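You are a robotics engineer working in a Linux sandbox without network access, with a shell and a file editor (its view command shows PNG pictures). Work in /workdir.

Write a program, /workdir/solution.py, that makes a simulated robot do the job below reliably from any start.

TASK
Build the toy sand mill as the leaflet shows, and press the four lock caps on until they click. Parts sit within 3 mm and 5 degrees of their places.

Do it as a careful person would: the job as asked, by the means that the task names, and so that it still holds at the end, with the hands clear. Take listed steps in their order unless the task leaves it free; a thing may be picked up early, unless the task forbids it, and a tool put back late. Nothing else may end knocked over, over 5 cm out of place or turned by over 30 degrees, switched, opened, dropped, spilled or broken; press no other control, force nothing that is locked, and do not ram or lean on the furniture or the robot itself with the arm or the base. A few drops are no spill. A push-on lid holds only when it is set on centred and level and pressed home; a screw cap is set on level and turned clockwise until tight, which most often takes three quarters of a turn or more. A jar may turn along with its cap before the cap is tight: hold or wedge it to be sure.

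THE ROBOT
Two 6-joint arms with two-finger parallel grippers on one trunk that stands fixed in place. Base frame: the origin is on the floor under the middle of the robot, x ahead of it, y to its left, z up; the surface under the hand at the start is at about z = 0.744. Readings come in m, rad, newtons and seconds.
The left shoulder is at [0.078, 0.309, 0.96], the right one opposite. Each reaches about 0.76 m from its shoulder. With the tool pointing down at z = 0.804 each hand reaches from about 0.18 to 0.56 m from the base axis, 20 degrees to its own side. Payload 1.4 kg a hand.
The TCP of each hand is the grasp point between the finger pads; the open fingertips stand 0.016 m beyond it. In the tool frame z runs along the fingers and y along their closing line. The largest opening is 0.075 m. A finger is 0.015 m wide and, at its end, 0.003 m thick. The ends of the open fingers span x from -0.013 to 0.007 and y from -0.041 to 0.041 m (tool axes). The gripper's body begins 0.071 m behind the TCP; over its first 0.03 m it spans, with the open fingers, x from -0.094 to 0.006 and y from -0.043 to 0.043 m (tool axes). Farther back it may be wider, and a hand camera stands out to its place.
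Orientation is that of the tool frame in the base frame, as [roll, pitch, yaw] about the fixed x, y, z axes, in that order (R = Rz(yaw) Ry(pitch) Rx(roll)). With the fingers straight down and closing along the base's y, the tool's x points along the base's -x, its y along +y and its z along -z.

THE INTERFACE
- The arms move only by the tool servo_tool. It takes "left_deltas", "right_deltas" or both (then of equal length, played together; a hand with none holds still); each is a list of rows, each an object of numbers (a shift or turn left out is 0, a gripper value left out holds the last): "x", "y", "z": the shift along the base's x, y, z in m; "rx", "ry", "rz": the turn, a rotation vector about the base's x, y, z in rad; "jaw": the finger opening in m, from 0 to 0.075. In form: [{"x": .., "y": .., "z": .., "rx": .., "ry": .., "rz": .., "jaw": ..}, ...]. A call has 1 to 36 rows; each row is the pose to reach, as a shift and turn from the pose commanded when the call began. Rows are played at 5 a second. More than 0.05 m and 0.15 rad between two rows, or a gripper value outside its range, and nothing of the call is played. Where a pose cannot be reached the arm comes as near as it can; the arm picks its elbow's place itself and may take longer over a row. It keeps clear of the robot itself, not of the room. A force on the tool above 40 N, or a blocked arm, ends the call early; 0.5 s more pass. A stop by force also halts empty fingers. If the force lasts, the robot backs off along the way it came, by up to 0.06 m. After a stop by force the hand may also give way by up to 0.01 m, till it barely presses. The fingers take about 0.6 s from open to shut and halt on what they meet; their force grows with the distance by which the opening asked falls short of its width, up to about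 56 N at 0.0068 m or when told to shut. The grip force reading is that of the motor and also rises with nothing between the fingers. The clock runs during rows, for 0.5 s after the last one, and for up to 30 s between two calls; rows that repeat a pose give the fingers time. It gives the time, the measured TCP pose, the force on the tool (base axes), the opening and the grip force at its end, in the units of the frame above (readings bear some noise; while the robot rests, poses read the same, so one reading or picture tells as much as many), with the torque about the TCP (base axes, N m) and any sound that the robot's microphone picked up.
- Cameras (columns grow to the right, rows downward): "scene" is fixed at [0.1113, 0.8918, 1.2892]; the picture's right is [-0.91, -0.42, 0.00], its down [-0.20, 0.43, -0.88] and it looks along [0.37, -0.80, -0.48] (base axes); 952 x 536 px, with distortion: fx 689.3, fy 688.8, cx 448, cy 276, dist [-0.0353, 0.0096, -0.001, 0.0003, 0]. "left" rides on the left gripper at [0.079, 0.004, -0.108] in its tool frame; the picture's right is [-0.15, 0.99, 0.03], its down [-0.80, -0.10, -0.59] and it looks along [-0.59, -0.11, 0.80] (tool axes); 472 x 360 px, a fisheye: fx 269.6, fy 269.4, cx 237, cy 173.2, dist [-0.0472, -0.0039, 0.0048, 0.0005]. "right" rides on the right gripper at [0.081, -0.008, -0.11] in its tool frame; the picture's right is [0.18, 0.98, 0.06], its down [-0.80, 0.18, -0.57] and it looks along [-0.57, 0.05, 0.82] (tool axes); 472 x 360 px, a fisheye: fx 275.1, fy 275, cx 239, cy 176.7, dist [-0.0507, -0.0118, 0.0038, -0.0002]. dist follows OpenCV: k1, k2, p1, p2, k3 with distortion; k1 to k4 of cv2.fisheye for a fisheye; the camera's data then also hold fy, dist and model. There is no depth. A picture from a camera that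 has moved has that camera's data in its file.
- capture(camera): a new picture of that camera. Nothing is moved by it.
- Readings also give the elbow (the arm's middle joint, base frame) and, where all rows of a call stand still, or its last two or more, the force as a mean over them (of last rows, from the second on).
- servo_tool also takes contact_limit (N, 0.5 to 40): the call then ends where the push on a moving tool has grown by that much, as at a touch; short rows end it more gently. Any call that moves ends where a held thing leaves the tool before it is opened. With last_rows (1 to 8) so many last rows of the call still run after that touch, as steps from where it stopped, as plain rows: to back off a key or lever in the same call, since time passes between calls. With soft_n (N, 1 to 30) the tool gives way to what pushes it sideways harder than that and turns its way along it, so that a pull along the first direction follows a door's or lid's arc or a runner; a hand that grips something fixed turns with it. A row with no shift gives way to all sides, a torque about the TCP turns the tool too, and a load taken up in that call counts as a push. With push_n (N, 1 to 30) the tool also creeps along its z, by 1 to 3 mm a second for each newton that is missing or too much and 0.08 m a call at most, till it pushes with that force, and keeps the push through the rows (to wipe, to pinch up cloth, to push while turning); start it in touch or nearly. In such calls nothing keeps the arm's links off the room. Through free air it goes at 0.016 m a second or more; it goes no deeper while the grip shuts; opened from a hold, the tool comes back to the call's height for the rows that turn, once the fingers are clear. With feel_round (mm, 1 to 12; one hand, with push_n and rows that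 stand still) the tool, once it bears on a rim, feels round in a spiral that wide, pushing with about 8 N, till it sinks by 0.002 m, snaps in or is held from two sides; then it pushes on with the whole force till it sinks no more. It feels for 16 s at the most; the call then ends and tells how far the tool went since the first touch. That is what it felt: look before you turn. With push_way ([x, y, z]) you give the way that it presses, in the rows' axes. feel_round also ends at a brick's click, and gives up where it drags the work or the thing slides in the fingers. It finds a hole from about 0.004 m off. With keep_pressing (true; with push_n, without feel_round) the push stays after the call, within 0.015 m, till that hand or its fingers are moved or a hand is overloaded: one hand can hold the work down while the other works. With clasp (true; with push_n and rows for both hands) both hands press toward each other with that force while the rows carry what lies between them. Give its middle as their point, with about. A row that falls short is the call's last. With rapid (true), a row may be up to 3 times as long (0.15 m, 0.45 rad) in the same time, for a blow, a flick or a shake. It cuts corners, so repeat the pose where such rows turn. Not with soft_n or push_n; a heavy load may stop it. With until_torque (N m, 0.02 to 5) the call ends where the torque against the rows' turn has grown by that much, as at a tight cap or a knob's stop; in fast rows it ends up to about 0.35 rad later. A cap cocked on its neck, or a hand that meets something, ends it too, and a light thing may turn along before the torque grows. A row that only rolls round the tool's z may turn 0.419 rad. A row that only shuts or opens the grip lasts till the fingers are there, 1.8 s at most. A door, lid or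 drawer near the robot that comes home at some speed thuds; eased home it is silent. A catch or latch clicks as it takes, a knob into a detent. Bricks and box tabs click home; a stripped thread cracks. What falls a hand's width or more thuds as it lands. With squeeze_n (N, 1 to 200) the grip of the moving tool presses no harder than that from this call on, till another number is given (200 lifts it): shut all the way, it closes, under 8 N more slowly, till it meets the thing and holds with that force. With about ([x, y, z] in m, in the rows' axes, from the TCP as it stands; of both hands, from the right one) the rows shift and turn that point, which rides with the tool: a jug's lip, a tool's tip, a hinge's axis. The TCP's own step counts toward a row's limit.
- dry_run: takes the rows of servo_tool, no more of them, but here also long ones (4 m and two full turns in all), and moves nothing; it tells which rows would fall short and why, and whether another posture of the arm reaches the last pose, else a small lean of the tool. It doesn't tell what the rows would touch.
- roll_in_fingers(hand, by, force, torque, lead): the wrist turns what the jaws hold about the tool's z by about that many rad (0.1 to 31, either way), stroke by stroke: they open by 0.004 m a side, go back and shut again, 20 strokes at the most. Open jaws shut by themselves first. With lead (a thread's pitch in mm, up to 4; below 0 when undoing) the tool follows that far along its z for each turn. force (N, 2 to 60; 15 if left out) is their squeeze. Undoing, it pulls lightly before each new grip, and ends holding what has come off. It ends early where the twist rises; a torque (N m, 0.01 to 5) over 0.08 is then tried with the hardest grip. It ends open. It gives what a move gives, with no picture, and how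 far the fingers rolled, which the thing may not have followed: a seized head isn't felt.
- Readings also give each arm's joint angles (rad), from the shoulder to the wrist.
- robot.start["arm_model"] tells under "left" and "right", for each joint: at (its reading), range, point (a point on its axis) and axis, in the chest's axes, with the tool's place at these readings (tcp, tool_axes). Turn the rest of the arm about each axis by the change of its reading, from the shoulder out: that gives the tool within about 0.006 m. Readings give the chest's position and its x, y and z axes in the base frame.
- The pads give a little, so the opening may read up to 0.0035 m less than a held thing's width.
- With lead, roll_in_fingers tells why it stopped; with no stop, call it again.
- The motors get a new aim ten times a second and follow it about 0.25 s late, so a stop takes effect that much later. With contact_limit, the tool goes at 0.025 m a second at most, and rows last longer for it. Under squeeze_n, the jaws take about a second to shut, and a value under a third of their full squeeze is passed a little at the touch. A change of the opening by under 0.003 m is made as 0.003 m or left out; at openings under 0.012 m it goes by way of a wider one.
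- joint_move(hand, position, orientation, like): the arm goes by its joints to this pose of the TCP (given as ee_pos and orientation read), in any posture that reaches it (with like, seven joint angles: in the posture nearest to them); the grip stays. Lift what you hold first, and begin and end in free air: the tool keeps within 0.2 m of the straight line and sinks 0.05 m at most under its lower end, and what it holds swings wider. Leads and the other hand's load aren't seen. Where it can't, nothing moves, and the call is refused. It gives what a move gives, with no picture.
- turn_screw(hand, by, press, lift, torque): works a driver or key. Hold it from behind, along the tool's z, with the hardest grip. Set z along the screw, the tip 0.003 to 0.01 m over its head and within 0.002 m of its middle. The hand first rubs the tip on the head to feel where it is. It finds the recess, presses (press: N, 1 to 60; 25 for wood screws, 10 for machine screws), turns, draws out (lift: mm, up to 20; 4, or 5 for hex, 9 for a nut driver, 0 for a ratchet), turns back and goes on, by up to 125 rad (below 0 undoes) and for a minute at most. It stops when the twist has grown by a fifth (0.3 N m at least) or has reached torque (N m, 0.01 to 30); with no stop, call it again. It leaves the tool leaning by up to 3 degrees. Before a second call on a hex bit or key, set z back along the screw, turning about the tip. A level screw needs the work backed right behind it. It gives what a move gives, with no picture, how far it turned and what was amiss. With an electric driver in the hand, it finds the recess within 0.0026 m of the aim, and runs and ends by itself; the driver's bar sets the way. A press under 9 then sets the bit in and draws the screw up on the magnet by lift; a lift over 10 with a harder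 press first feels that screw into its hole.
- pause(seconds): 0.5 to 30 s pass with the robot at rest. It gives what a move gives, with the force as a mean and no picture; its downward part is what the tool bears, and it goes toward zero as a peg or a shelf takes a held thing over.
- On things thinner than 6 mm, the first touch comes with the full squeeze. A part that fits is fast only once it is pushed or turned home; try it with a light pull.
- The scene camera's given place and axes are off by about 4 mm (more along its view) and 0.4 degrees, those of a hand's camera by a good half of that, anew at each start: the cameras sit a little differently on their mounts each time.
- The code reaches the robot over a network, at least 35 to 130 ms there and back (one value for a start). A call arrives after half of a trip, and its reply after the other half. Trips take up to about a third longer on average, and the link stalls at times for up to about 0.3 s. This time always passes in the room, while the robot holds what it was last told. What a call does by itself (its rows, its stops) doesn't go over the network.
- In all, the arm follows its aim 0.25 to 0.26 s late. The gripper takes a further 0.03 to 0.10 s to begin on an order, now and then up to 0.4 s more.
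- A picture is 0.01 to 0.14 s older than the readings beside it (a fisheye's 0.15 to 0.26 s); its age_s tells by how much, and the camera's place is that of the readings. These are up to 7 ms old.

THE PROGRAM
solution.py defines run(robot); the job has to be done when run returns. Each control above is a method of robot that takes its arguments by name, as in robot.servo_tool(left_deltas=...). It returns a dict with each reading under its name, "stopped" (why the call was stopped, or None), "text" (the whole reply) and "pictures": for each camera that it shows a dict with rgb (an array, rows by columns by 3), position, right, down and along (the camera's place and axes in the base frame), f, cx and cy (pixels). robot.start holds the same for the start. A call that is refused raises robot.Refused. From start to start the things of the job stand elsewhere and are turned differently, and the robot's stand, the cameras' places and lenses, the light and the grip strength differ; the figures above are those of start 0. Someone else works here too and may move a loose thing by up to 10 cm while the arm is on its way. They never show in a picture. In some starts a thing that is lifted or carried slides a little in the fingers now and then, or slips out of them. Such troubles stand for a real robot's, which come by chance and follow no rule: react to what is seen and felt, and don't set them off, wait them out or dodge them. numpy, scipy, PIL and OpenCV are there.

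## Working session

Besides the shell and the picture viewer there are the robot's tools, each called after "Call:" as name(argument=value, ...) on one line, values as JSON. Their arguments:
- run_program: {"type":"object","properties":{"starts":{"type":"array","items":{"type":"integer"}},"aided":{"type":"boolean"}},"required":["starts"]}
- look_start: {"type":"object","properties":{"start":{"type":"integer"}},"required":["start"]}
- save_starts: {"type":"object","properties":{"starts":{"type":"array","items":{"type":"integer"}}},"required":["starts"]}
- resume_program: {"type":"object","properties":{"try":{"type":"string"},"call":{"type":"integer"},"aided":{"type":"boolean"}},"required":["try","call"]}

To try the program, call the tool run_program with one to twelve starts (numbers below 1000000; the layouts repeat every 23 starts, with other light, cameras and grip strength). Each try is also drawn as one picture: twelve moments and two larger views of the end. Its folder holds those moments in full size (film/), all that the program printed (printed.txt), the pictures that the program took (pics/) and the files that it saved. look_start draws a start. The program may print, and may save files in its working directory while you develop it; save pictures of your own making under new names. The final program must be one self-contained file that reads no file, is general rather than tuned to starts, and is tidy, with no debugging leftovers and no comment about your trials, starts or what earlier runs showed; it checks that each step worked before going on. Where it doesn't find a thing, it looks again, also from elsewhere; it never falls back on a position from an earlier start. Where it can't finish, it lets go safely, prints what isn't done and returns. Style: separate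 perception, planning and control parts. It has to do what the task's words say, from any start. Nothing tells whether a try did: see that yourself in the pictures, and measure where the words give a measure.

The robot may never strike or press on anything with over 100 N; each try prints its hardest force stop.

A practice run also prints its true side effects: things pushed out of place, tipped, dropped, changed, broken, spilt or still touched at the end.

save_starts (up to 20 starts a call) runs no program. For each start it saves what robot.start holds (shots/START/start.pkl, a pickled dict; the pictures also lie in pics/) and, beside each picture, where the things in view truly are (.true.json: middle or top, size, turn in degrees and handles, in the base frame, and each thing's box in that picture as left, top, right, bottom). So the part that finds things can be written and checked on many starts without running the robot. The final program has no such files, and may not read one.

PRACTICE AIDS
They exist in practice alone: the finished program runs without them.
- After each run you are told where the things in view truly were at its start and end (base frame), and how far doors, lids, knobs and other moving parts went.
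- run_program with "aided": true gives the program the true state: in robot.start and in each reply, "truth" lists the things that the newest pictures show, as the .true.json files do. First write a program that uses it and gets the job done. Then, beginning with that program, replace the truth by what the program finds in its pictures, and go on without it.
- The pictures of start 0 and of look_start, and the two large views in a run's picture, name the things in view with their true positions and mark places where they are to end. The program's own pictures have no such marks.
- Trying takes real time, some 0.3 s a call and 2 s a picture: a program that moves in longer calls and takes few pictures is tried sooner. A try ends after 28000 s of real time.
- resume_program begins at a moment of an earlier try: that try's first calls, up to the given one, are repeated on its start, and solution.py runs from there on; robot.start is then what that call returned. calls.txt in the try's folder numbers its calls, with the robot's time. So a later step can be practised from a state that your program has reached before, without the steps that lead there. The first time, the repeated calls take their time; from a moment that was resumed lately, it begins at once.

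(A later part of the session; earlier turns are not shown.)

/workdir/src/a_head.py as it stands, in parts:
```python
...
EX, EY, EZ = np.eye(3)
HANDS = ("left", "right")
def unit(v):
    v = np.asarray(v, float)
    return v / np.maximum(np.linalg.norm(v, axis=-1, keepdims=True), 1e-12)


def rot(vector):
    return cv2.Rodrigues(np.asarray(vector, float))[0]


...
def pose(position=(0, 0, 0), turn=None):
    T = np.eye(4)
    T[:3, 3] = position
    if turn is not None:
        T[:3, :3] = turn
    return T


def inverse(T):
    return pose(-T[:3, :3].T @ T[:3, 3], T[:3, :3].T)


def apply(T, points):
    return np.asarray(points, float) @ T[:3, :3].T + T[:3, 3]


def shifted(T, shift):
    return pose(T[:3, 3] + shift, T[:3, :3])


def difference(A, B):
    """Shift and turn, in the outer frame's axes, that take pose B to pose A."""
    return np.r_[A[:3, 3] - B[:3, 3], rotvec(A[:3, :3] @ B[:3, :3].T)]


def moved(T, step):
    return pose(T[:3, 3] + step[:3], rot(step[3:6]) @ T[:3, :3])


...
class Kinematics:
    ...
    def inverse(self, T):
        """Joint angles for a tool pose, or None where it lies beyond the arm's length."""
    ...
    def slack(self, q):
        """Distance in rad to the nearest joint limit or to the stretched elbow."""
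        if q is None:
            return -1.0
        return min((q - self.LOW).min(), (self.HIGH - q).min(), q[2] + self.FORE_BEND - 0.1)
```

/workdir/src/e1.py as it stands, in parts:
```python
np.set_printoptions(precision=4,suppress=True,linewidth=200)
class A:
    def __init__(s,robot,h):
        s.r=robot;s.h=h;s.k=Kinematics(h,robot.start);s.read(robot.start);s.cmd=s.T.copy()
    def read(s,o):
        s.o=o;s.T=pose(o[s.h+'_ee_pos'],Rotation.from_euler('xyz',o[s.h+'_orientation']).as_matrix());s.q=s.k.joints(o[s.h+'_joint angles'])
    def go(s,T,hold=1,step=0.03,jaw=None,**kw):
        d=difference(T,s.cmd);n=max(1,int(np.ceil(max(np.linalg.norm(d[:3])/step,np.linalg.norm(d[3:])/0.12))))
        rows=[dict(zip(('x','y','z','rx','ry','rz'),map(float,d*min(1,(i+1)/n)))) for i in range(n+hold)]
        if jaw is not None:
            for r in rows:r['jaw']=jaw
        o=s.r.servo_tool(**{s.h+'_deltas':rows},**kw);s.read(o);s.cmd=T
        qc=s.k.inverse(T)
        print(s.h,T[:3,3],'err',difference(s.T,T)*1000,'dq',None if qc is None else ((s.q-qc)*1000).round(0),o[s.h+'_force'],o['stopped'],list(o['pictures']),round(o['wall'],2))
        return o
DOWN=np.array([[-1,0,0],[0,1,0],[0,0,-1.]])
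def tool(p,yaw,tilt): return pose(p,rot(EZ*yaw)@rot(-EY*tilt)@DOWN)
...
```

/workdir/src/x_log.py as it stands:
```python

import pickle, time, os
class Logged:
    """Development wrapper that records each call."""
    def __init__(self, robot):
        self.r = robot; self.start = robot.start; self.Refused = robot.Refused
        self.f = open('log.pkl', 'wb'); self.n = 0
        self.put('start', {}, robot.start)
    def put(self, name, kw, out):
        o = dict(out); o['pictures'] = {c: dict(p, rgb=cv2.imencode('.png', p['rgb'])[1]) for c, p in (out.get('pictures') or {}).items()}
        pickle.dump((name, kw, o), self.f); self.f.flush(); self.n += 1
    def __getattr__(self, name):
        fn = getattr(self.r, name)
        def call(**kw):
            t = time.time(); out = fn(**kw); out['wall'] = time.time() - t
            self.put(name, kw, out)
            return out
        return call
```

Call:
run_program(starts=[0], aided=true)

```text
start 0: the program ran to its end; ended at 51 s after 57 calls; force stops 0; side effects: none; picture: runs/004_start0/film.png
truly, at the start (base frame, m): mill base middle [0.445, 0.115, 0.756], turned 86.0 degrees; short side frame middle [0.636, 0.216, 0.778], turned -39.0 degrees; short side frame middle [0.557, 0.429, 0.778], turned -177.0 degrees; big paddle wheel middle [0.702, -0.279, 0.778], turned 176.0 degrees; tall side frame middle [0.481, 0.292, 0.793], turned -94.0 degrees; tall side frame middle [0.552, 0.32, 0.793], turned -105.0 degrees; small paddle wheel middle [0.325, 0.208, 0.769], turned 13.0 degrees; top deck middle [0.515, -0.144, 0.755], turned -50.0 degrees; sand hopper middle [0.347, 0.348, 0.771], turned 26.0 degrees; hopper sieve middle [0.485, -0.26, 0.755], turned -42.0 degrees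; lock cap middle [0.365, -0.206, 0.752], turned 38.0 degrees; lock cap middle [0.385, -0.132, 0.752], turned -153.0 degrees; lock cap middle [0.603, -0.322, 0.752], turned 87.0 degrees; lock cap middle [0.347, 0.054, 0.752], turned 90.0 degrees
truly, at the end (base frame, m): mill base middle [0.445, 0.115, 0.756], turned 86.0 degrees; short side frame middle [0.636, 0.216, 0.778], turned -39.0 degrees; short side frame middle [0.557, 0.429, 0.778], turned -177.0 degrees; big paddle wheel middle [0.702, -0.279, 0.778], turned 176.0 degrees; tall side frame middle [0.481, 0.292, 0.793], turned -94.0 degrees; tall side frame middle [0.552, 0.32, 0.793], turned -105.0 degrees; small paddle wheel middle [0.325, 0.208, 0.769], turned 13.0 degrees; top deck middle [0.515, -0.144, 0.755], turned -50.0 degrees; sand hopper middle [0.347, 0.348, 0.771], turned 26.0 degrees; hopper sieve middle [0.485, -0.26, 0.755], turned -42.0 degrees; lock cap middle [0.365, -0.206, 0.752], turned 38.0 degrees; lock cap middle [0.385, -0.132, 0.752], turned -153.0 degrees; lock cap middle [0.603, -0.322, 0.752], turned 87.0 degrees; lock cap middle [0.347, 0.054, 0.752], turned 90.0 degrees; leaflet middle [0.831, 0.126, 0.877], turned -88.0 degrees
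.0, 'tilt': 0, 'foot_top_z': [0.744, 0.767]}, {'name': 'lock cap', 'centre': [0.365, -0.206, 0.752], 'size': [0.018, 0.018, 0.016], 'yaw': 38.0, 'tilt': 0, 'foot_top_z': [0.744, 0.76]}, {'name': 'lock cap', 'centre': [0.385, -0.132, 0.752], 'size': [0.018, 0.018, 0.016], 'yaw': -153.0, 'tilt': 0, 'foot_top_z': [0.744, 0.76]}, {'name': 'lock cap', 'centre': [0.603, -0.322, 0.752], 'size': [0.018, 0.018, 0.016], 'yaw': 87.0, 'tilt': 0, 'foot_top_z': [0.744, 0.76]}, {'name': 'lock cap', 'centre': [0.347, 0.054, 0.752], 'size': [0.018, 0.018, 0.016], 'yaw': 90.0, 'tilt': 0, 'foot_top_z': [0.744, 0.76]}], 'pictures': {}, 'wall': 0.09168100357055664}
time: 36.2
left_ee_pos: [0.4017, 0.2534, 0.9485]
left_orientation: [3.135, 0.286, 2.834]
left_force: [3.0, 0.4, 0.9]
left_mean force: [3.05, -0.04, 1.17]
left_moment: [0.03, 0.03, -0.06]
left_finger_gap: 0.075
left_grip_force: 0.1
left_joint angles: [0.136, 0.187, 0.0, 1.737, 0.935, 1.529, -0.164]
left_elbow: [0.1281, 0.2913, 1.219]
right_ee_pos: [0.3427, -0.2633, 0.958]
right_orientation: [-3.124, 0.0, -3.136]
right_force: [-0.3, 0.2, 0.1]
right_mean force: [0.2, 0.18, 0.18]
right_moment: [0.0, 0.02, -0.01]
right_finger_gap: 0.075
right_grip_force: 0.0
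right_joint angles: [0.12, 0.22, 0.0, 1.669, 1.255, 1.588, 0.117]
right_elbow: [0.1369, -0.2909, 1.218]
chest position: [-0.0002, -0.0001, 0.96]
chest axes: [[1.0, 0.0, 0.0], [0.0, 1.0, 0.0], [0.0, 0.0, 1.0]] 0.37802863121032715
left [0.43 0.13 0.86] err [ -2.9      0.4      4.8     -2.3703   7.5488 -13.755 ] dq [  2. -13.  -3.  19.   9.  13.] [-2.0, 2.2, 0.6] None [] 0.74
1.0575222969055176
left [0.43 0.13 0.81] err [ -1.4      0.6      1.2     -3.8018  -4.897  -11.9137] dq [  1. -12.  16.  -9.   4.  12.] [-3.7, 1.0, -0.6] None [] 0.51
left [0.45 0.2  0.95] err [ 1.7    -1.4    -1.5     4.9052 10.957  14.6352] dq [ -6.  17. -18.  12. -12. -15.] [1.7, 0.2, 0.7] None [] 0.74
left [0.55 0.05 1.  ] err [ -2.4      1.7      6.      -3.7057 -14.7459 -17.9963] dq [  4. -27.  25. -14.  14.  18.] [-4.5, 3.0, -0.9] None [] 0.81
right [ 0.5  -0.16  0.83] err [ -6.3     -6.8      3.2     -9.6636  13.8318 -28.0167] dq [ -8. -21.  20.  16.  10.  18.] [-4.7, -1.7, 0.1] None [] 0.92
right [ 0.5  -0.16  0.83] err [ -3.6     -6.3      3.8     -7.4692   2.9904 -22.3397] dq [ -8. -21.  20.   8.  10.  11.] [-3.0, -0.6, 0.1] None [] 0.91
right [ 0.5  -0.16  0.83] err [ -3.6     -6.3      3.8     -7.4736   2.9792 -19.3398] dq [ -8. -21.  20.   8.  10.   9.] [-3.2, -1.1, 0.2] None [] 0.71
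```

```bash
cd /workdir; ls runs/004_start0 runs/004_start0/pics; head -1 runs/004_start0/printed.txt; grep -E "^(left|right) \[" runs/004_start0/printed.txt | head -41; grep -o "dict_keys.*" runs/004_start0/printed.txt; grep "^{" runs/004_start0/printed.txt | cut -c1-700; head -5 runs/004_start0/calls.txt
```

```text
runs/004_start0:
calls.txt
film
film.png
log.pkl
pics
printed.txt
solution.py

runs/004_start0/pics:
000_left.json
000_left.png
000_right.json
000_right.png
000_scene.json
000_scene.png
005_left.json
005_left.png
052_left.json
052_left.png
053_scene.json
053_scene.png
055_left.json
055_left.png
059_left.json
059_left.png
061_right.json
061_right.png
064_right.json
064_right.png
066_right.json
066_right.png
/workdir/runs/004_start0 2
left [0.2803 0.4316 0.9552] err [-0.1  0.1  0.   0.   0.   0. ] dq [ 1.  1.  1. -1. -0.  1.] [0.0, 0.2, 0.1] None [] 0.52
right [ 0.3425 -0.2631  0.958 ] err [ 0.2 -0.2  0.   0.   0.   0. ] dq [-0.  0.  1. -1. -0.  0.] [0.5, 0.4, -0.4] None [] 0.5
left [0.4  0.25 0.95] err [-9.1     3.2    -1.7     9.891  16.8087 -7.2769] dq [  2. -18.  26.  10.  -4.  12.] [-2.5, 1.2, -2.3] None [] 0.9
left [0.402 0.25  0.95 ] err [-9.6     3.2    -1.8     9.2904 14.901  -7.2725] dq [  2. -22.  32.   8.  -5.  11.] [-3.7, 0.1, -1.4] None [] 0.29
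left [0.404 0.25  0.95 ] err [-8.2     2.8    -0.9     8.7023  9.8449 -6.9719] dq [  1. -21.  27.   5.  -5.  10.] [-2.8, 0.2, -1.1] None [] 0.28
left [0.406 0.25  0.95 ] err [-7.6     2.2    -0.9     9.0143  7.6506 -6.6758] dq [  0. -22.  27.   3.  -5.   9.] [-2.5, 1.2, -0.8] None [] 0.29
left [0.408 0.25  0.95 ] err [-8.      2.4    -1.6     9.6202  9.5533 -7.6821] dq [ -0. -20.  31.   2.  -5.   9.] [-3.8, 0.4, -1.4] None [] 0.3
left [0.41 0.25 0.95] err [-6.4     1.8    -0.6     8.1127  4.7893 -6.6664] dq [ -1. -21.  26.  -0.  -6.   8.] [-3.4, 1.2, -1.3] None [] 0.32
left [0.412 0.25  0.95 ] err [-5.4     1.8    -0.5     7.8224  0.6878 -6.3597] dq [ -0. -19.  25.  -4.  -6.   7.] [-3.4, 1.2, -1.0] None [] 0.28
left [0.41 0.25 0.95] err [-3.3     1.6    -0.3     7.8224  0.6878 -6.3597] dq [  1. -12.  16.  -0.  -6.   8.] [-3.1, 0.6, -0.2] None [] 0.28
left [0.408 0.25  0.95 ] err [-1.4     1.3    -0.1     7.8224  0.6878 -6.3597] dq [-0. -4.  7.  2. -5.  9.] [-0.7, 1.4, -0.4] None [] 0.71
left [0.406 0.25  0.95 ] err [ 0.6     1.7     0.4     7.5216 -0.2696 -7.3561] dq [ 0.  3. -4.  3. -5.  9.] [0.5, 0.4, -0.1] None [] 0.31
left [0.404 0.25  0.95 ] err [ 2.5     1.2     0.5     8.4329 -0.5606 -8.0615] dq [  1.   9. -13.   5.  -5.  10.] [1.7, 0.5, 1.0] None [] 0.29
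left [0.402 0.25  0.95 ] err [ 2.3     1.4    -1.7     9.3192  8.5997 -7.6789] dq [  1.  16. -13.   6.  -5.  11.] [2.3, 0.6, 1.2] None [] 0.31
left [0.4  0.25 0.95] err [ 1.3     1.8    -4.4    11.4058 18.4292 -6.9957] dq [  2.  24. -12.   9.  -4.  12.] [2.7, 0.2, 0.7] None [] 0.41
left [0.4   0.252 0.95 ] err [ 1.3     0.6    -4.7    11.3966 18.4349 -5.9958] dq [ -1.  25. -13.   9.  -6.   6.] [3.9, -0.6, -0.5] None [] 0.3
left [0.4   0.254 0.95 ] err [ 0.7    -0.3    -4.7    11.3782 18.4463 -3.9959] dq [ -5.  24. -10.   7.  -8.   2.] [4.1, 0.6, 0.5] None [] 0.29
left [0.4   0.256 0.95 ] err [ 0.5    -1.8    -4.7    11.3782 18.4463 -3.9959] dq [ -9.  22. -11.   7. -10.  -3.] [3.0, -0.6, 0.5] None [] 0.7
left [0.4   0.258 0.95 ] err [ 1.     -1.6    -4.5    11.3135 18.486   3.0039] dq [ -8.  22. -12.   9. -11.  -7.] [2.9, -0.8, 0.7] None [] 0.3
left [0.4  0.26 0.95] err [ 1.2    -2.3    -3.6     9.7815 16.8726  5.7227] dq [-11.  23. -13.   9. -11. -13.] [2.9, -0.7, 1.0] None [] 0.31
left [0.4   0.262 0.95 ] err [ 1.5    -1.     -3.8    10.6643 16.6129 10.009 ] dq [ -8.  24. -14.   8. -13. -15.] [3.1, -0.6, 0.4] None [] 0.31
left [0.4  0.26 0.95] err [ 1.5     0.7    -3.8     9.7646 16.8824  7.7226] dq [ -2.  23. -13.   9. -11.  -8.] [3.6, -0.7, 1.1] None [] 0.3
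left [0.4   0.258 0.95 ] err [ 1.3     1.3    -3.7    11.6215 16.3045  5.2956] dq [  0.  20. -12.   7.  -9.  -4.] [3.9, 0.5, 0.8] None [] 0.3
left [0.4   0.256 0.95 ] err [ 1.1     2.8    -3.6    11.6215 16.3045  5.2956] dq [  5.  19. -11.   7. -10.   2.] [3.1, -0.8, 0.4] None [] 0.3
left [0.4   0.254 0.95 ] err [ 1.1     3.9    -3.6    12.5533 16.0103  3.5821] dq [ 7. 19. -9.  7. -8.  6.] [2.9, 0.6, 1.0] None [] 0.73
left [0.4   0.252 0.95 ] err [ 0.8     3.5    -3.7    11.6948 16.252  -3.7041] dq [ 6. 20. -8.  7. -6. 12.] [2.5, 0.5, 0.5] None [] 0.29
left [0.4  0.25 0.95] err [ 0.5     3.7    -3.7    10.8051 16.5216 -6.9904] dq [ 7. 17. -7.  7. -4. 16.] [2.4, 0.0, -0.1] None [] 0.29
left [0.4   0.25  0.952] err [ 0.5     3.7    -5.6    10.7968 16.527  -5.9905] dq [ 7. 17. -1.  2. -4. 14.] [1.7, 0.1, 0.5] None [] 0.29
left [0.4   0.25  0.954] err [ 0.5     3.7    -7.6    10.7968 16.527  -5.9905] dq [ 7. 18.  6. -6. -4. 14.] [0.8, -0.6, -0.4] None [] 0.29
left [0.4   0.25  0.956] err [ 0.5     3.7    -9.5    10.7968 16.527  -5.9905] dq [  7.  19.  13. -14.  -4.  14.] [0.4, 0.2, -1.1] None [] 0.29
left [0.4   0.25  0.958] err [ -1.1      3.9    -11.5     12.2964  21.2968  -6.0037] dq [  7.  20.  20. -15.  -4.  14.] [0.7, 1.4, -2.0] None [] 0.29
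left [0.4  0.25 0.96] err [ -2.8      3.8    -12.9     12.564   28.5489  -6.5836] dq [  7.  22.  24. -15.  -4.  14.] [-0.2, 0.0, -2.2] None [] 0.79
left [0.4   0.25  0.962] err [ -2.       4.     -13.      12.564   28.5489  -6.5836] dq [  7.  23.  22. -14.  -4.  14.] [0.1, 1.4, -2.3] None [] 0.29
left [0.4  0.25 0.96] err [ -2.5      4.     -11.      13.1632  30.457   -6.587 ] dq [ 7. 22. 17. -4. -4. 14.] [1.1, 0.1, -1.0] None [] 0.3
left [0.4   0.25  0.958] err [-2.5     4.     -9.1    13.1632 30.457  -6.587 ] dq [ 7. 22.  9.  2. -4. 14.] [2.3, 0.3, -1.2] None [] 0.28
left [0.4   0.25  0.956] err [-2.4     4.     -7.1    13.1632 30.457  -6.587 ] dq [ 7. 21.  2. 10. -4. 14.] [2.6, -0.5, 0.2] None [] 0.28
left [0.4   0.25  0.954] err [-1.      3.8    -5.1    11.0658 23.7786 -6.5752] dq [ 7. 20. -5. 11. -4. 14.] [3.0, 0.0, 0.4] None [] 0.28
left [0.4   0.25  0.952] err [ 0.9     3.3    -3.1     9.2755 14.9102 -5.2726] dq [  7.  17. -12.  10.  -4.  14.] [3.3, 0.2, 0.7] None [] 0.28
left [0.4  0.25 0.95] err [ 1.5     3.4    -1.5    10.2107 11.4707 -5.6884] dq [  7.  19. -17.  12.  -4.  14.] [3.5, 0.7, 1.2] None [] 0.68
left [0.4  0.25 0.95] err [ 1.7     3.4    -1.5    10.2107 11.4707 -5.6884] dq [  7.  19. -15.  10.  -4.  14.] [2.6, 0.9, 1.0] None [] 0.87
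left [0.43 0.13 0.86] err [ -2.9      0.4      4.8     -2.3703   7.5488 -13.755 ] dq [  2. -13.  -3.  19.   9.  13.] [-2.0, 2.2, 0.6] None [] 0.74
dict_keys(['stopped', 'text', 'time', 'left_ee_pos', 'left_orientation', 'left_force', 'left_mean force', 'left_moment', 'left_finger_gap', 'left_grip_force', 'left_joint angles', 'left_elbow', 'right_ee_pos', 'right_orientation', 'right_force', 'right_mean force', 'right_moment', 'right_finger_gap', 'right_grip_force', 'right_joint angles', 'right_elbow', "left joints allow a turn about the tool's z of", 'chest position', 'chest axes', 'truth', 'pictures', 'wall'])
dict_keys(['stopped', 'text', 'taken', 'truth', 'pictures', 'wall']) 1.0557539463043213
{'stopped': None, 'text': 'left hand would fall short: row 2 (row 2: joint 4 at its end (1 is at the shoulder); short by 0.333 m and 0.0 rad; no clear posture reaches the last pose from here)', 'left hand would fall short': 'row 2 (row 2: joint 4 at its end (1 is at the shoulder); short by 0.333 m and 0.0 rad; no clear posture reaches the last pose from here)', 'truth': [{'name': 'mill base', 'centre': [0.445, 0.115, 0.756], 'size': [0.182, 0.126, 0.025], 'yaw': 86.0, 'tilt': 0, 'foot_top_z': [0.744, 0.769]}, {'name': 'short side frame', 'centre': [0.636, 0.216, 0.778], 'size': [0.096, 0.019, 0.069], 'yaw': -39.0, 'tilt': 0, 'foot_top_z': [0.744, 0.813]}, {'name': 'short side frame', 'centre
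1 1.4 s servo_tool
2 2.8 s servo_tool
3 5.1 s servo_tool
4 5.2 s capture
5 5.9 s servo_tool
```

View /workdir/runs/004_start0/film.png

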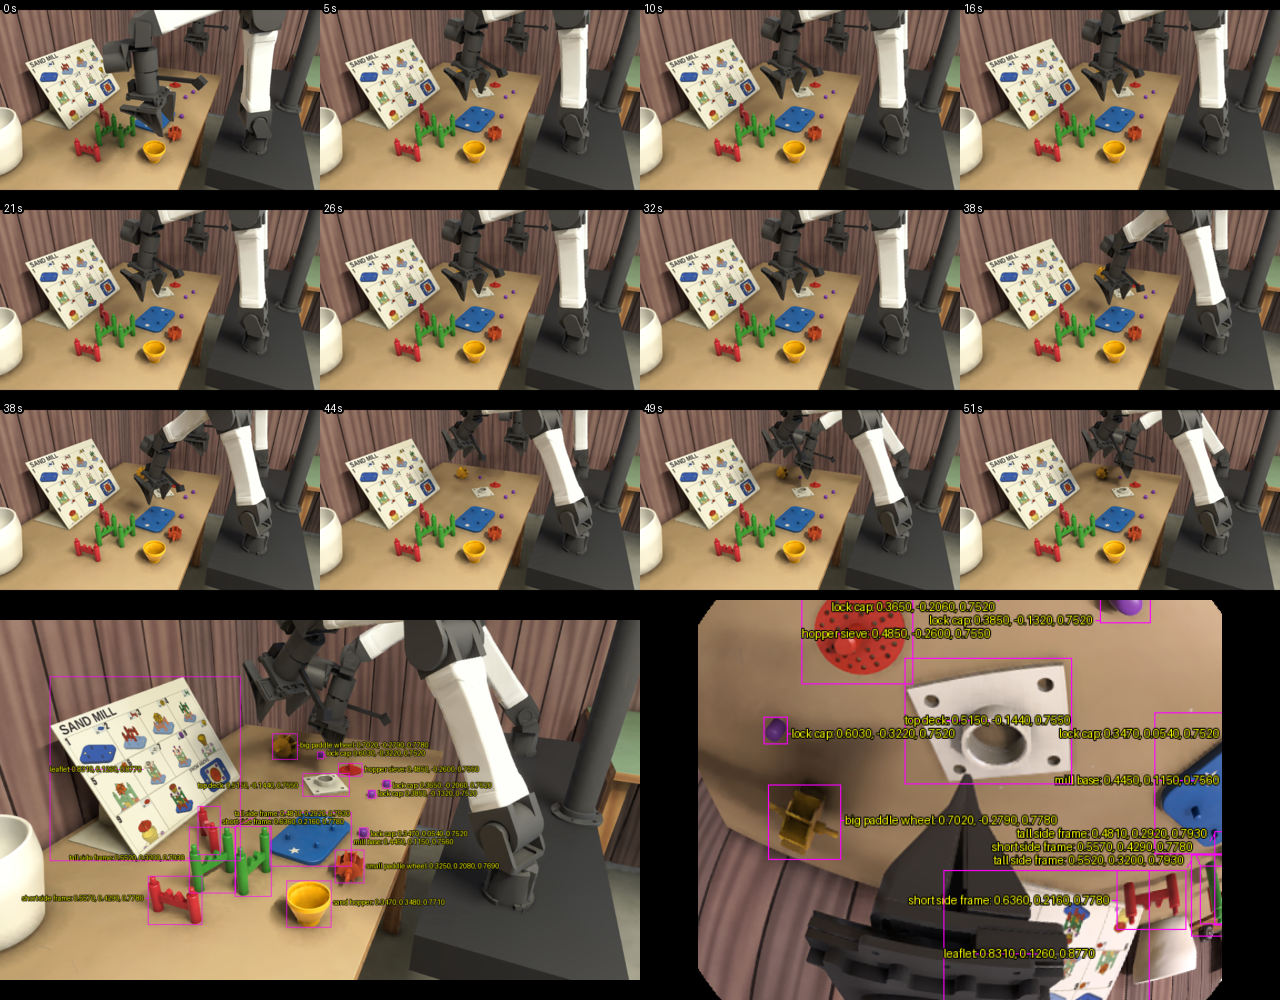

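```bash
cd /workdir; cat > tools.py <<'E'
import pickle, cv2, numpy as np, glob, sys
np.set_printoptions(precision=4,suppress=True,linewidth=200)
def load(path):
    if not path.endswith('.pkl'): path=glob.glob(f'/workdir/runs/{path}*')[0]+'/log.pkl'
    out=[]
    with open(path,'rb') as f:
        while True:
            try: n,kw,o=pickle.load(f)
            except Exception: break
            for c,p in o.get('pictures',{}).items(): p['rgb']=cv2.imdecode(p['rgb'],1)
            out.append((n,kw,o))
    return out
def grid(ims,n,path='/workdir/v/a.jpg',size=None,rgb=True):
    if size: ims=[cv2.resize(i,size,interpolation=cv2.INTER_CUBIC if size[0]>i.shape[1] else cv2.INTER_AREA) for i in ims]
    ims=list(ims)
    while len(ims)%n: ims.append(ims[0]*0)
    g=np.vstack([np.hstack(ims[i:i+n]) for i in range(0,len(ims),n)])
    cv2.imwrite(path,g[:,:,::-1] if rgb else g,[1,92])
E
python3 -c "
from tools import *
L=load('004')
ims=[p['rgb'] for n,k,o in L[1:] for c,p in o['pictures'].items() if c!='scene']
grid(ims[:6],3,size=(660,504))"
```

```text
(no output)
```

View /workdir/v/a.jpg

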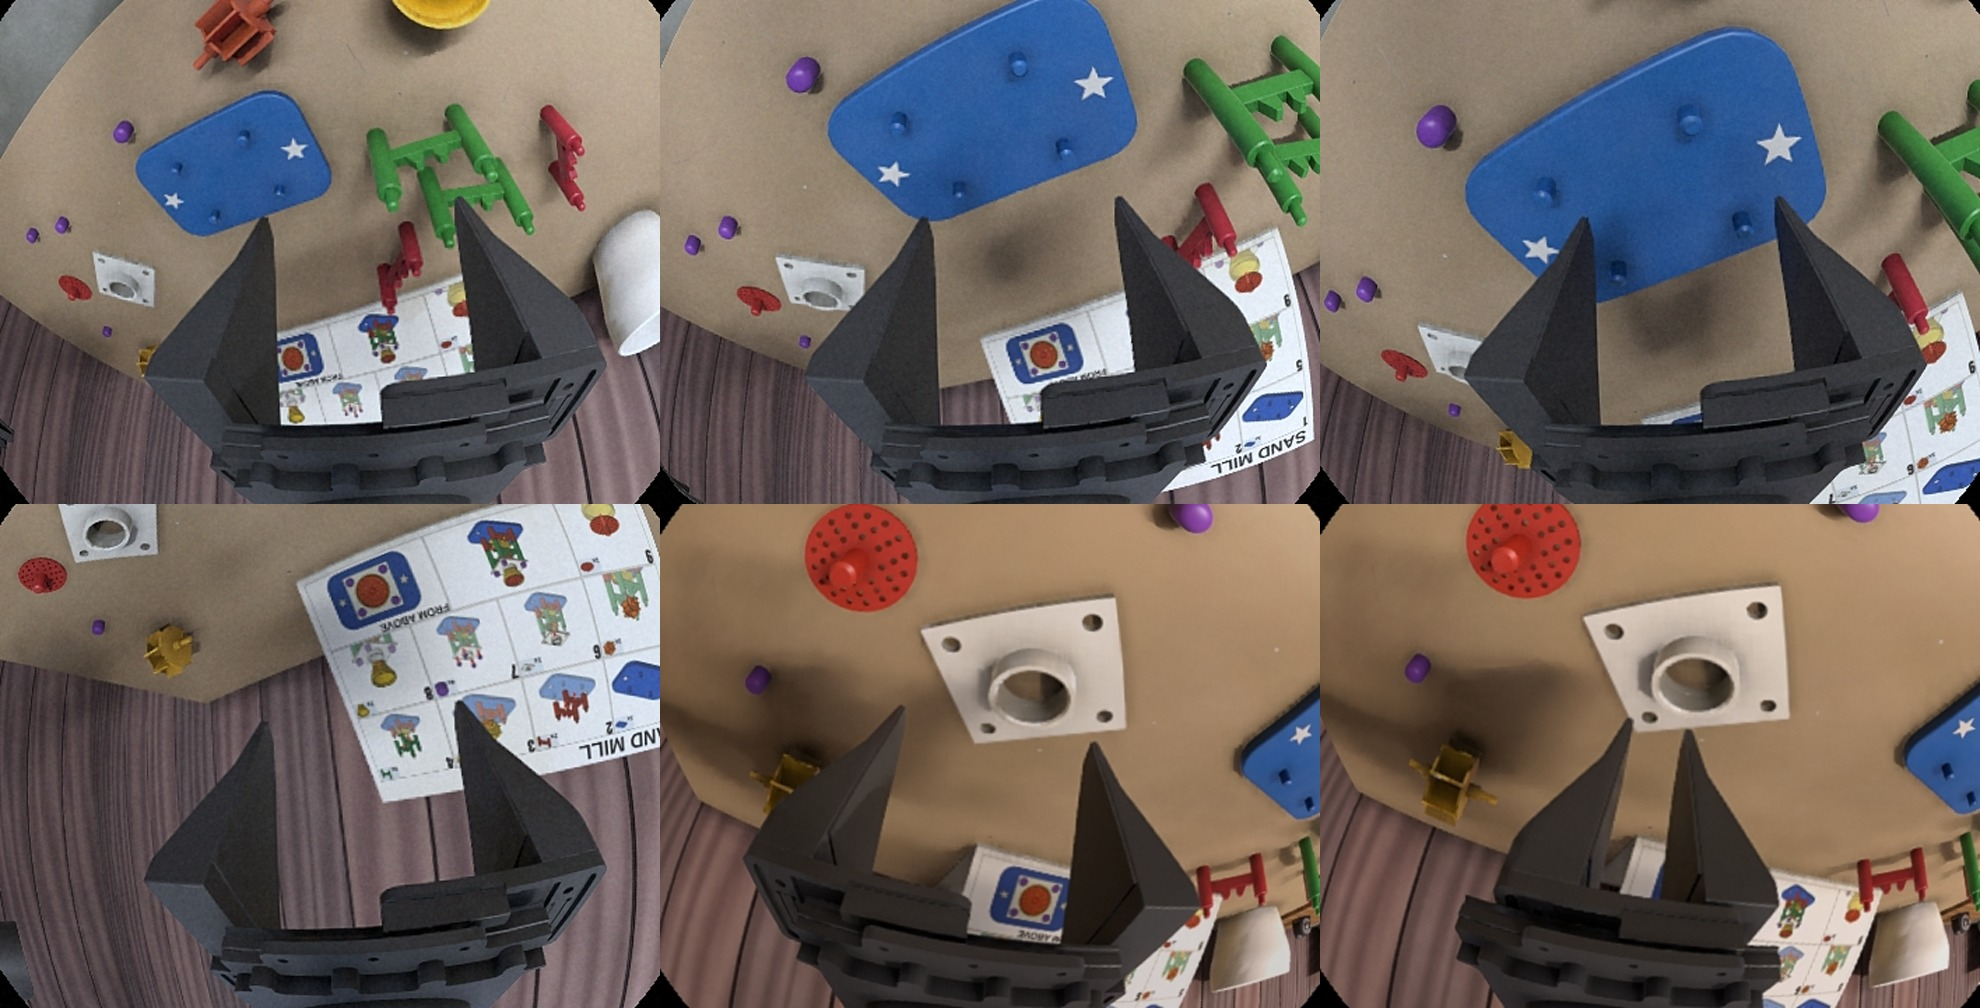

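```bash
cd /workdir; python3 - <<'E'
s=open('src/e1.py').read()
s=s[:s.index('def run')]
open('src/e0.py','w').write(s.replace("        print(s.h,T","        if s.loud: print(s.h,T").replace("class A:","class A:\n    loud=False"))
E
cat > src/e2.py <<'E'
def run(robot):
    robot=Logged(robot)
    arms={h:A(robot,h) for h in HANDS}
    rng=np.random.default_rng(int(robot.start['left_ee_pos'][0]*1e4))
    th=[t for t in robot.start['truth'] if t['name']!='leaflet']
    park=lambda h:tool([0.25,0.5*(1 if h=='left' else -1),0.98],0.8*(1 if h=='left' else -1),0.1)
    for h in HANDS: arms[h].go(park(h))
    robot.capture(camera='scene')
    for h in HANDS:
        a=arms[h];n=0
        while n<36:
            t=th[rng.integers(len(th))] if rng.random()<0.6 else [t for t in th if t['name']=='mill base'][0]
            c=np.array(t['centre']);d=c-a.k.origin;az=np.arctan2(d[1],d[0])
            R=rot(EZ*az)@rot(-EY*rng.uniform(-0.2,0.6))@rot(EX*rng.uniform(-.3,.3))@rot(EZ*rng.uniform(-1.7,1.7))@DOWN
            v=R@unit([-0.4,0,0.9])
            if v[2]>-0.5: continue
            z=rng.uniform(0.87,1.0)
            cam=c+v*((z+0.1-c[2])/v[2]);T=pose(cam-R@[0.08,0,-0.108],R)
            if T[2,3]<0.87 or T[0,3]>0.58 or T[0,3]<0.25: continue
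            dd=difference(T,a.cmd)
            if min(a.k.slack(a.k.inverse(moved(a.cmd,dd*f))) for f in np.linspace(0,1,10))<0.08 or np.linalg.norm(dd[3:])>2.6: continue
            a.go(T,3,jaw=float(rng.choice([0.075,0.075,0.05,0.03,0.012])));robot.capture(camera=h);n+=1
            if n%6==0: robot.capture(camera='scene')
            if n%9==0:
                for k in range(3):
                    a.go(shifted(a.cmd,rng.normal(size=3)*[.012,.012,.006]),2);robot.capture(camera=h)
        a.go(tool([0.35,0.3*(1 if h=='left' else -1),0.98],0,0.1));a.go(park(h))
E
cat src/a_head.py src/x_log.py src/e0.py src/e2.py > solution.py
```

```text
(no output)
```

Call:
run_program(starts=[0,3,10], aided=true)

```text
start 0: the simulator could not run this start; take another

start 3: the program ran to its end; ended at 307 s after 211 calls; force stops 0; side effects: none; picture: runs/005_start3/film.png
truly, at the start (base frame, m): mill base middle [0.451, 0.073, 0.758], turned -79.0 degrees; short side frame middle [0.595, 0.223, 0.781], turned 10.0 degrees; short side frame middle [0.472, 0.27, 0.781], turned -94.0 degrees; big paddle wheel middle [0.36, -0.291, 0.78], turned 81.0 degrees; tall side frame middle [0.434, 0.299, 0.795], turned -98.0 degrees; tall side frame middle [0.498, 0.503, 0.795], turned -172.0 degrees; small paddle wheel middle [0.488, -0.335, 0.771], turned -164.0 degrees; top deck middle [0.487, -0.114, 0.756], turned -45.0 degrees; sand hopper middle [0.336, 0.256, 0.773], turned 23.0 degrees; hopper sieve middle [0.303, -0.1, 0.757], turned 22.0 degrees; lock cap middle [0.255, 0.098, 0.754], turned 51.0 degrees; lock cap middle [0.301, -0.227, 0.754], turned 147.0 degrees; lock cap middle [0.286, 0.007, 0.754], turned -34.0 degrees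; lock cap middle [0.268, -0.284, 0.754], turned 4.0 degrees
truly, at the end (base frame, m): mill base middle [0.451, 0.073, 0.758], turned -79.0 degrees; short side frame middle [0.595, 0.223, 0.781], turned 10.0 degrees; short side frame middle [0.472, 0.27, 0.781], turned -94.0 degrees; big paddle wheel middle [0.36, -0.291, 0.78], turned 81.0 degrees; tall side frame middle [0.434, 0.299, 0.795], turned -98.0 degrees; tall side frame middle [0.498, 0.503, 0.795], turned -172.0 degrees; small paddle wheel middle [0.488, -0.335, 0.771], turned -164.0 degrees; top deck middle [0.487, -0.114, 0.756], turned -45.0 degrees; sand hopper middle [0.336, 0.256, 0.773], turned 23.0 degrees; hopper sieve middle [0.303, -0.1, 0.757], turned 22.0 degrees; lock cap middle [0.255, 0.098, 0.754], turned 51.0 degrees; lock cap middle [0.301, -0.227, 0.754], turned 147.0 degrees; lock cap middle [0.286, 0.007, 0.754], turned -34.0 degrees; lock cap middle [0.268, -0.284, 0.754], turned 4.0 degrees

start 10: the simulator could not run this start; take another
```

```bash
cd /workdir; du -sh runs/*; df -h .
```

```text
1.3M	runs/003_start9
12M	runs/004_start0
47M	runs/005_start0
31M	runs/005_start10
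67M	runs/005_start3
Filesystem      Size  Used Avail Use% Mounted on
/dev/vda        252G  1.6G   80G   2% /
```

```bash
cd /workdir; ls -la --time-style=full-iso runs/005_start0 runs/005_start10 runs/005_start3; ps aux | head -20; python3 -c "
from tools import *
for r in ['005_start0','005_start10','005_start3']:
    L=load(r);print(r,len(L),L[-1][0],L[-1][1] if L[-1][0]=='capture' else '',sum(o.get('wall',0) for n,k,o in L))
    o=[o for n,k,o in L if n=='servo_tool'][-1];print(o['left_joint angles'],o['right_joint angles'],o['stopped'])
"
```

```text
runs/005_start0:
total 23596
drwxr-xr-x 4 agent agent     4096 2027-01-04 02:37:12.669422703 +0000 .
drwxr-xr-x 7 agent agent     4096 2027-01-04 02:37:17.429422931 +0000 ..
drwxr-xr-x 2 agent agent    12288 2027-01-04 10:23:52.266761260 +0000 .link
-rw-r--r-- 1 agent agent 24129180 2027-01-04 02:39:32.581429392 +0000 log.pkl
drwxr-xr-x 2 agent agent     4096 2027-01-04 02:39:32.568933793 +0000 pics
-rw-r--r-- 1 agent agent        0 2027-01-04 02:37:12.256982292 +0000 printed.txt
-rw-r--r-- 1 agent agent     8016 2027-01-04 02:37:11.940396190 +0000 solution.py

runs/005_start10:
total 15468
drwxr-xr-x 4 agent agent     4096 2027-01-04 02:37:17.485422934 +0000 .
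drwxr-xr-x 7 agent agent     4096 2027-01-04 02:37:17.429422931 +0000 ..
drwxr-xr-x 2 agent agent     4096 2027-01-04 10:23:57.150761493 +0000 .link
-rw-r--r-- 1 agent agent 15810746 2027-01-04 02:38:43.281427035 +0000 log.pkl
drwxr-xr-x 2 agent agent     4096 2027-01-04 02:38:43.269607511 +0000 pics
-rw-r--r-- 1 agent agent        0 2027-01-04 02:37:17.148390961 +0000 printed.txt
-rw-r--r-- 1 agent agent     8016 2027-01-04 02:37:16.768863605 +0000 solution.py

runs/005_start3:
total 35004
drwxr-xr-x 4 agent agent     4096 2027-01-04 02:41:06.721433893 +0000 .
drwxr-xr-x 7 agent agent     4096 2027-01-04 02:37:17.429422931 +0000 ..
-rw-r--r-- 1 agent agent     4349 1970-01-01 00:00:00.000000000 +0000 calls.txt
drwxr-xr-x 2 agent agent     4096 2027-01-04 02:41:06.369433876 +0000 film
-rw-r--r-- 1 agent agent  1473101 1970-01-01 00:00:00.000000000 +0000 film.png
-rw-r--r-- 1 agent agent 34323122 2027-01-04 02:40:58.321433491 +0000 log.pkl
drwxr-xr-x 2 agent agent    12288 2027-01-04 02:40:56.647060979 +0000 pics
-rw-r--r-- 1 agent agent        0 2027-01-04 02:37:17.749568917 +0000 printed.txt
-rw-r--r-- 1 agent agent     8016 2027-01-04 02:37:17.432029663 +0000 solution.py
USER       PID %CPU %MEM    VSZ   RSS TTY      STAT START   TIME COMMAND
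root         1  0.1  0.3  64672 12796 ?        S<Ll 02:25   0:53 /process_api --firecracker-init --addr 0.0.0.0:2024 --max-ws-buffer-size 32768 --block-local-connections --log-vsock-port 5002 --control-vsock-port 5001 --listen-vsock-port 2024 --tcp-readiness-only --auth-required
root         2  0.0  0.0      0     0 ?        S    02:25   0:00 [kthreadd]
root         3  0.0  0.0      0     0 ?        S    02:25   0:00 [pool_workqueue_release]
root         4  0.0  0.0      0     0 ?        I<   02:25   0:00 [kworker/R-rcu_gp]
root         5  0.0  0.0      0     0 ?        I<   02:25   0:00 [kworker/R-sync_wq]
root         6  0.0  0.0      0     0 ?        I<   02:25   0:00 [kworker/R-kvfree_rcu_reclaim]
root         7  0.0  0.0      0     0 ?        I<   02:25   0:00 [kworker/R-slub_flushwq]
root         8  0.0  0.0      0     0 ?        I<   02:25   0:00 [kworker/R-netns]
root        10  0.0  0.0      0     0 ?        I<   02:25   0:00 [kworker/0:0H-kblockd]
root        13  0.0  0.0      0     0 ?        I<   02:25   0:00 [kworker/R-mm_percpu_wq]
root        14  0.0  0.0      0     0 ?        S    02:25   0:00 [ksoftirqd/0]
root        15  0.0  0.0      0     0 ?        I    02:25   0:01 [rcu_preempt]
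root        16  0.0  0.0      0     0 ?        S    02:25   0:00 [rcu_exp_par_gp_kthread_worker/0]
root        17  0.0  0.0      0     0 ?        S    02:25   0:00 [rcu_exp_gp_kthread_worker]
root        18  0.0  0.0      0     0 ?        S    02:25   0:00 [migration/0]
root        19  0.0  0.0      0     0 ?        I<   02:25   0:00 [kworker/R-vmap_drain]
root        20  0.0  0.0      0     0 ?        I<   02:25   0:00 [kworker/R-vmap_drain_helpers]
root        21  0.0  0.0      0     0 ?        S    02:25   0:00 [cpuhp/0]
root        22  0.0  0.0      0     0 ?        S    02:25   0:00 [cpuhp/1]
005_start0 133 capture {'camera': 'right'} 139.28503513336182
[-0.803, 0.08, 0.0, 1.737, 1.229, 1.583, -0.007] [0.45, 0.702, 0.0, 0.775, 1.475, 1.229, -1.007] None
005_start10 80 capture {'camera': 'left'} 85.41437315940857
[-0.344, 1.058, 0.0, 0.377, 1.503, 1.566, -1.157] [-0.805, 0.072, 0.0, 1.744, 1.239, 1.58, 0.007] None
005_start3 212 servo_tool  218.83970975875854
[-0.812, 0.073, 0.0, 1.735, 1.234, 1.581, -0.024] [-0.805, 0.075, 0.0, 1.751, 1.222, 1.571, 0.003] None
```

```bash
cd /workdir; cat > src/x_log.py <<'E'

import pickle, time, os, sys, threading, faulthandler
class Logged:
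    """Development wrapper that records each call and kills a run that hangs."""
    LIMIT = 2700
    def __init__(self, robot):
        self.r = robot; self.start = robot.start; self.Refused = robot.Refused
        self.f = open('log.pkl', 'wb'); self.n = 0; self.t0 = self.last = time.time()
        self.put('start', {}, robot.start)
        threading.Thread(target=self.dog, daemon=True).start()
    def dog(self):
        while time.time() - self.last < 300 and time.time() - self.t0 < self.LIMIT + 120: time.sleep(2)
        print('WATCHDOG', flush=True); faulthandler.dump_traceback(open('hang.txt', 'w')); os._exit(3)
    def put(self, name, kw, out):
        o = dict(out); o['pictures'] = {c: dict(p, rgb=cv2.imencode('.png', p['rgb'])[1]) for c, p in (out.get('pictures') or {}).items()}
        pickle.dump((name, kw, o), self.f); self.f.flush(); self.n += 1
    def __getattr__(self, name):
        fn = getattr(self.r, name)
        def call(**kw):
            if time.time() - self.t0 > self.LIMIT: raise SystemError('time limit of the dev run')
            t = time.time(); out = fn(**kw); out['wall'] = time.time() - t; self.last = time.time()
            self.put(name, kw, out); self.out = out
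            return out
        return call
E
python3 -c "
from tools import *
exec(open('src/a_head.py').read())
ims=[]
def proj(p,X):
    P=(X-p['position'])@np.array([p['right'],p['down'],p['along']]).T
    K=np.array([[p['f'],0,p['cx']],[0,p['fy'],p['cy']],[0,0,1]])
    return cv2.projectPoints(P,np.zeros(3),np.zeros(3),K,p['dist'])[0][:,0]
for s,h,y in [(16,'right',-0.04),(5,'left',0.04),(7,'right',-.04)]:
    d=pickle.load(open(f'shots/{s}/start.pkl','rb'))
    T=pose(d[h+'_ee_pos'],Rotation.from_euler('xyz',d[h+'_orientation']).as_matrix())
    x,z=np.meshgrid(np.arange(-0.17,0.13,0.0005),np.arange(-0.28,0.04,0.0005))
    uv=proj(d['pictures']['scene'],apply(T,np.stack([x,x*0+y,z],-1).reshape(-1,3))).reshape(*x.shape,2).astype('f4')
    im=cv2.remap(d['pictures']['scene']['rgb'],uv[...,0],uv[...,1],cv2.INTER_CUBIC)
    im=(255*(im/255.)**0.6).astype('u1')
    im[::40]=im[::40]//2+(0,127,0);im[:,20::40]=im[:,20::40]//2+(0,127,0);im[560]=(255,0,0);im[:,340]=(255,0,0)
    ims.append(im);print(apply(inverse(T),d['pictures']['scene']['position']))
grid(ims,3)
L=load('004')
ims=[(255*(p['rgb']/255.)**0.55).astype('u1')[120:,20:460] for n,k,o in L[1:] for c,p in o['pictures'].items() if c=='right']
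grid(ims[:2],1,size=(1320,720),path='v/b.jpg')
"
```

```text
[ 0.1333 -0.4439 -0.0355]
[ 0.0738  0.5185 -0.1327]
[ 0.0043 -0.7179 -0.1348]
```

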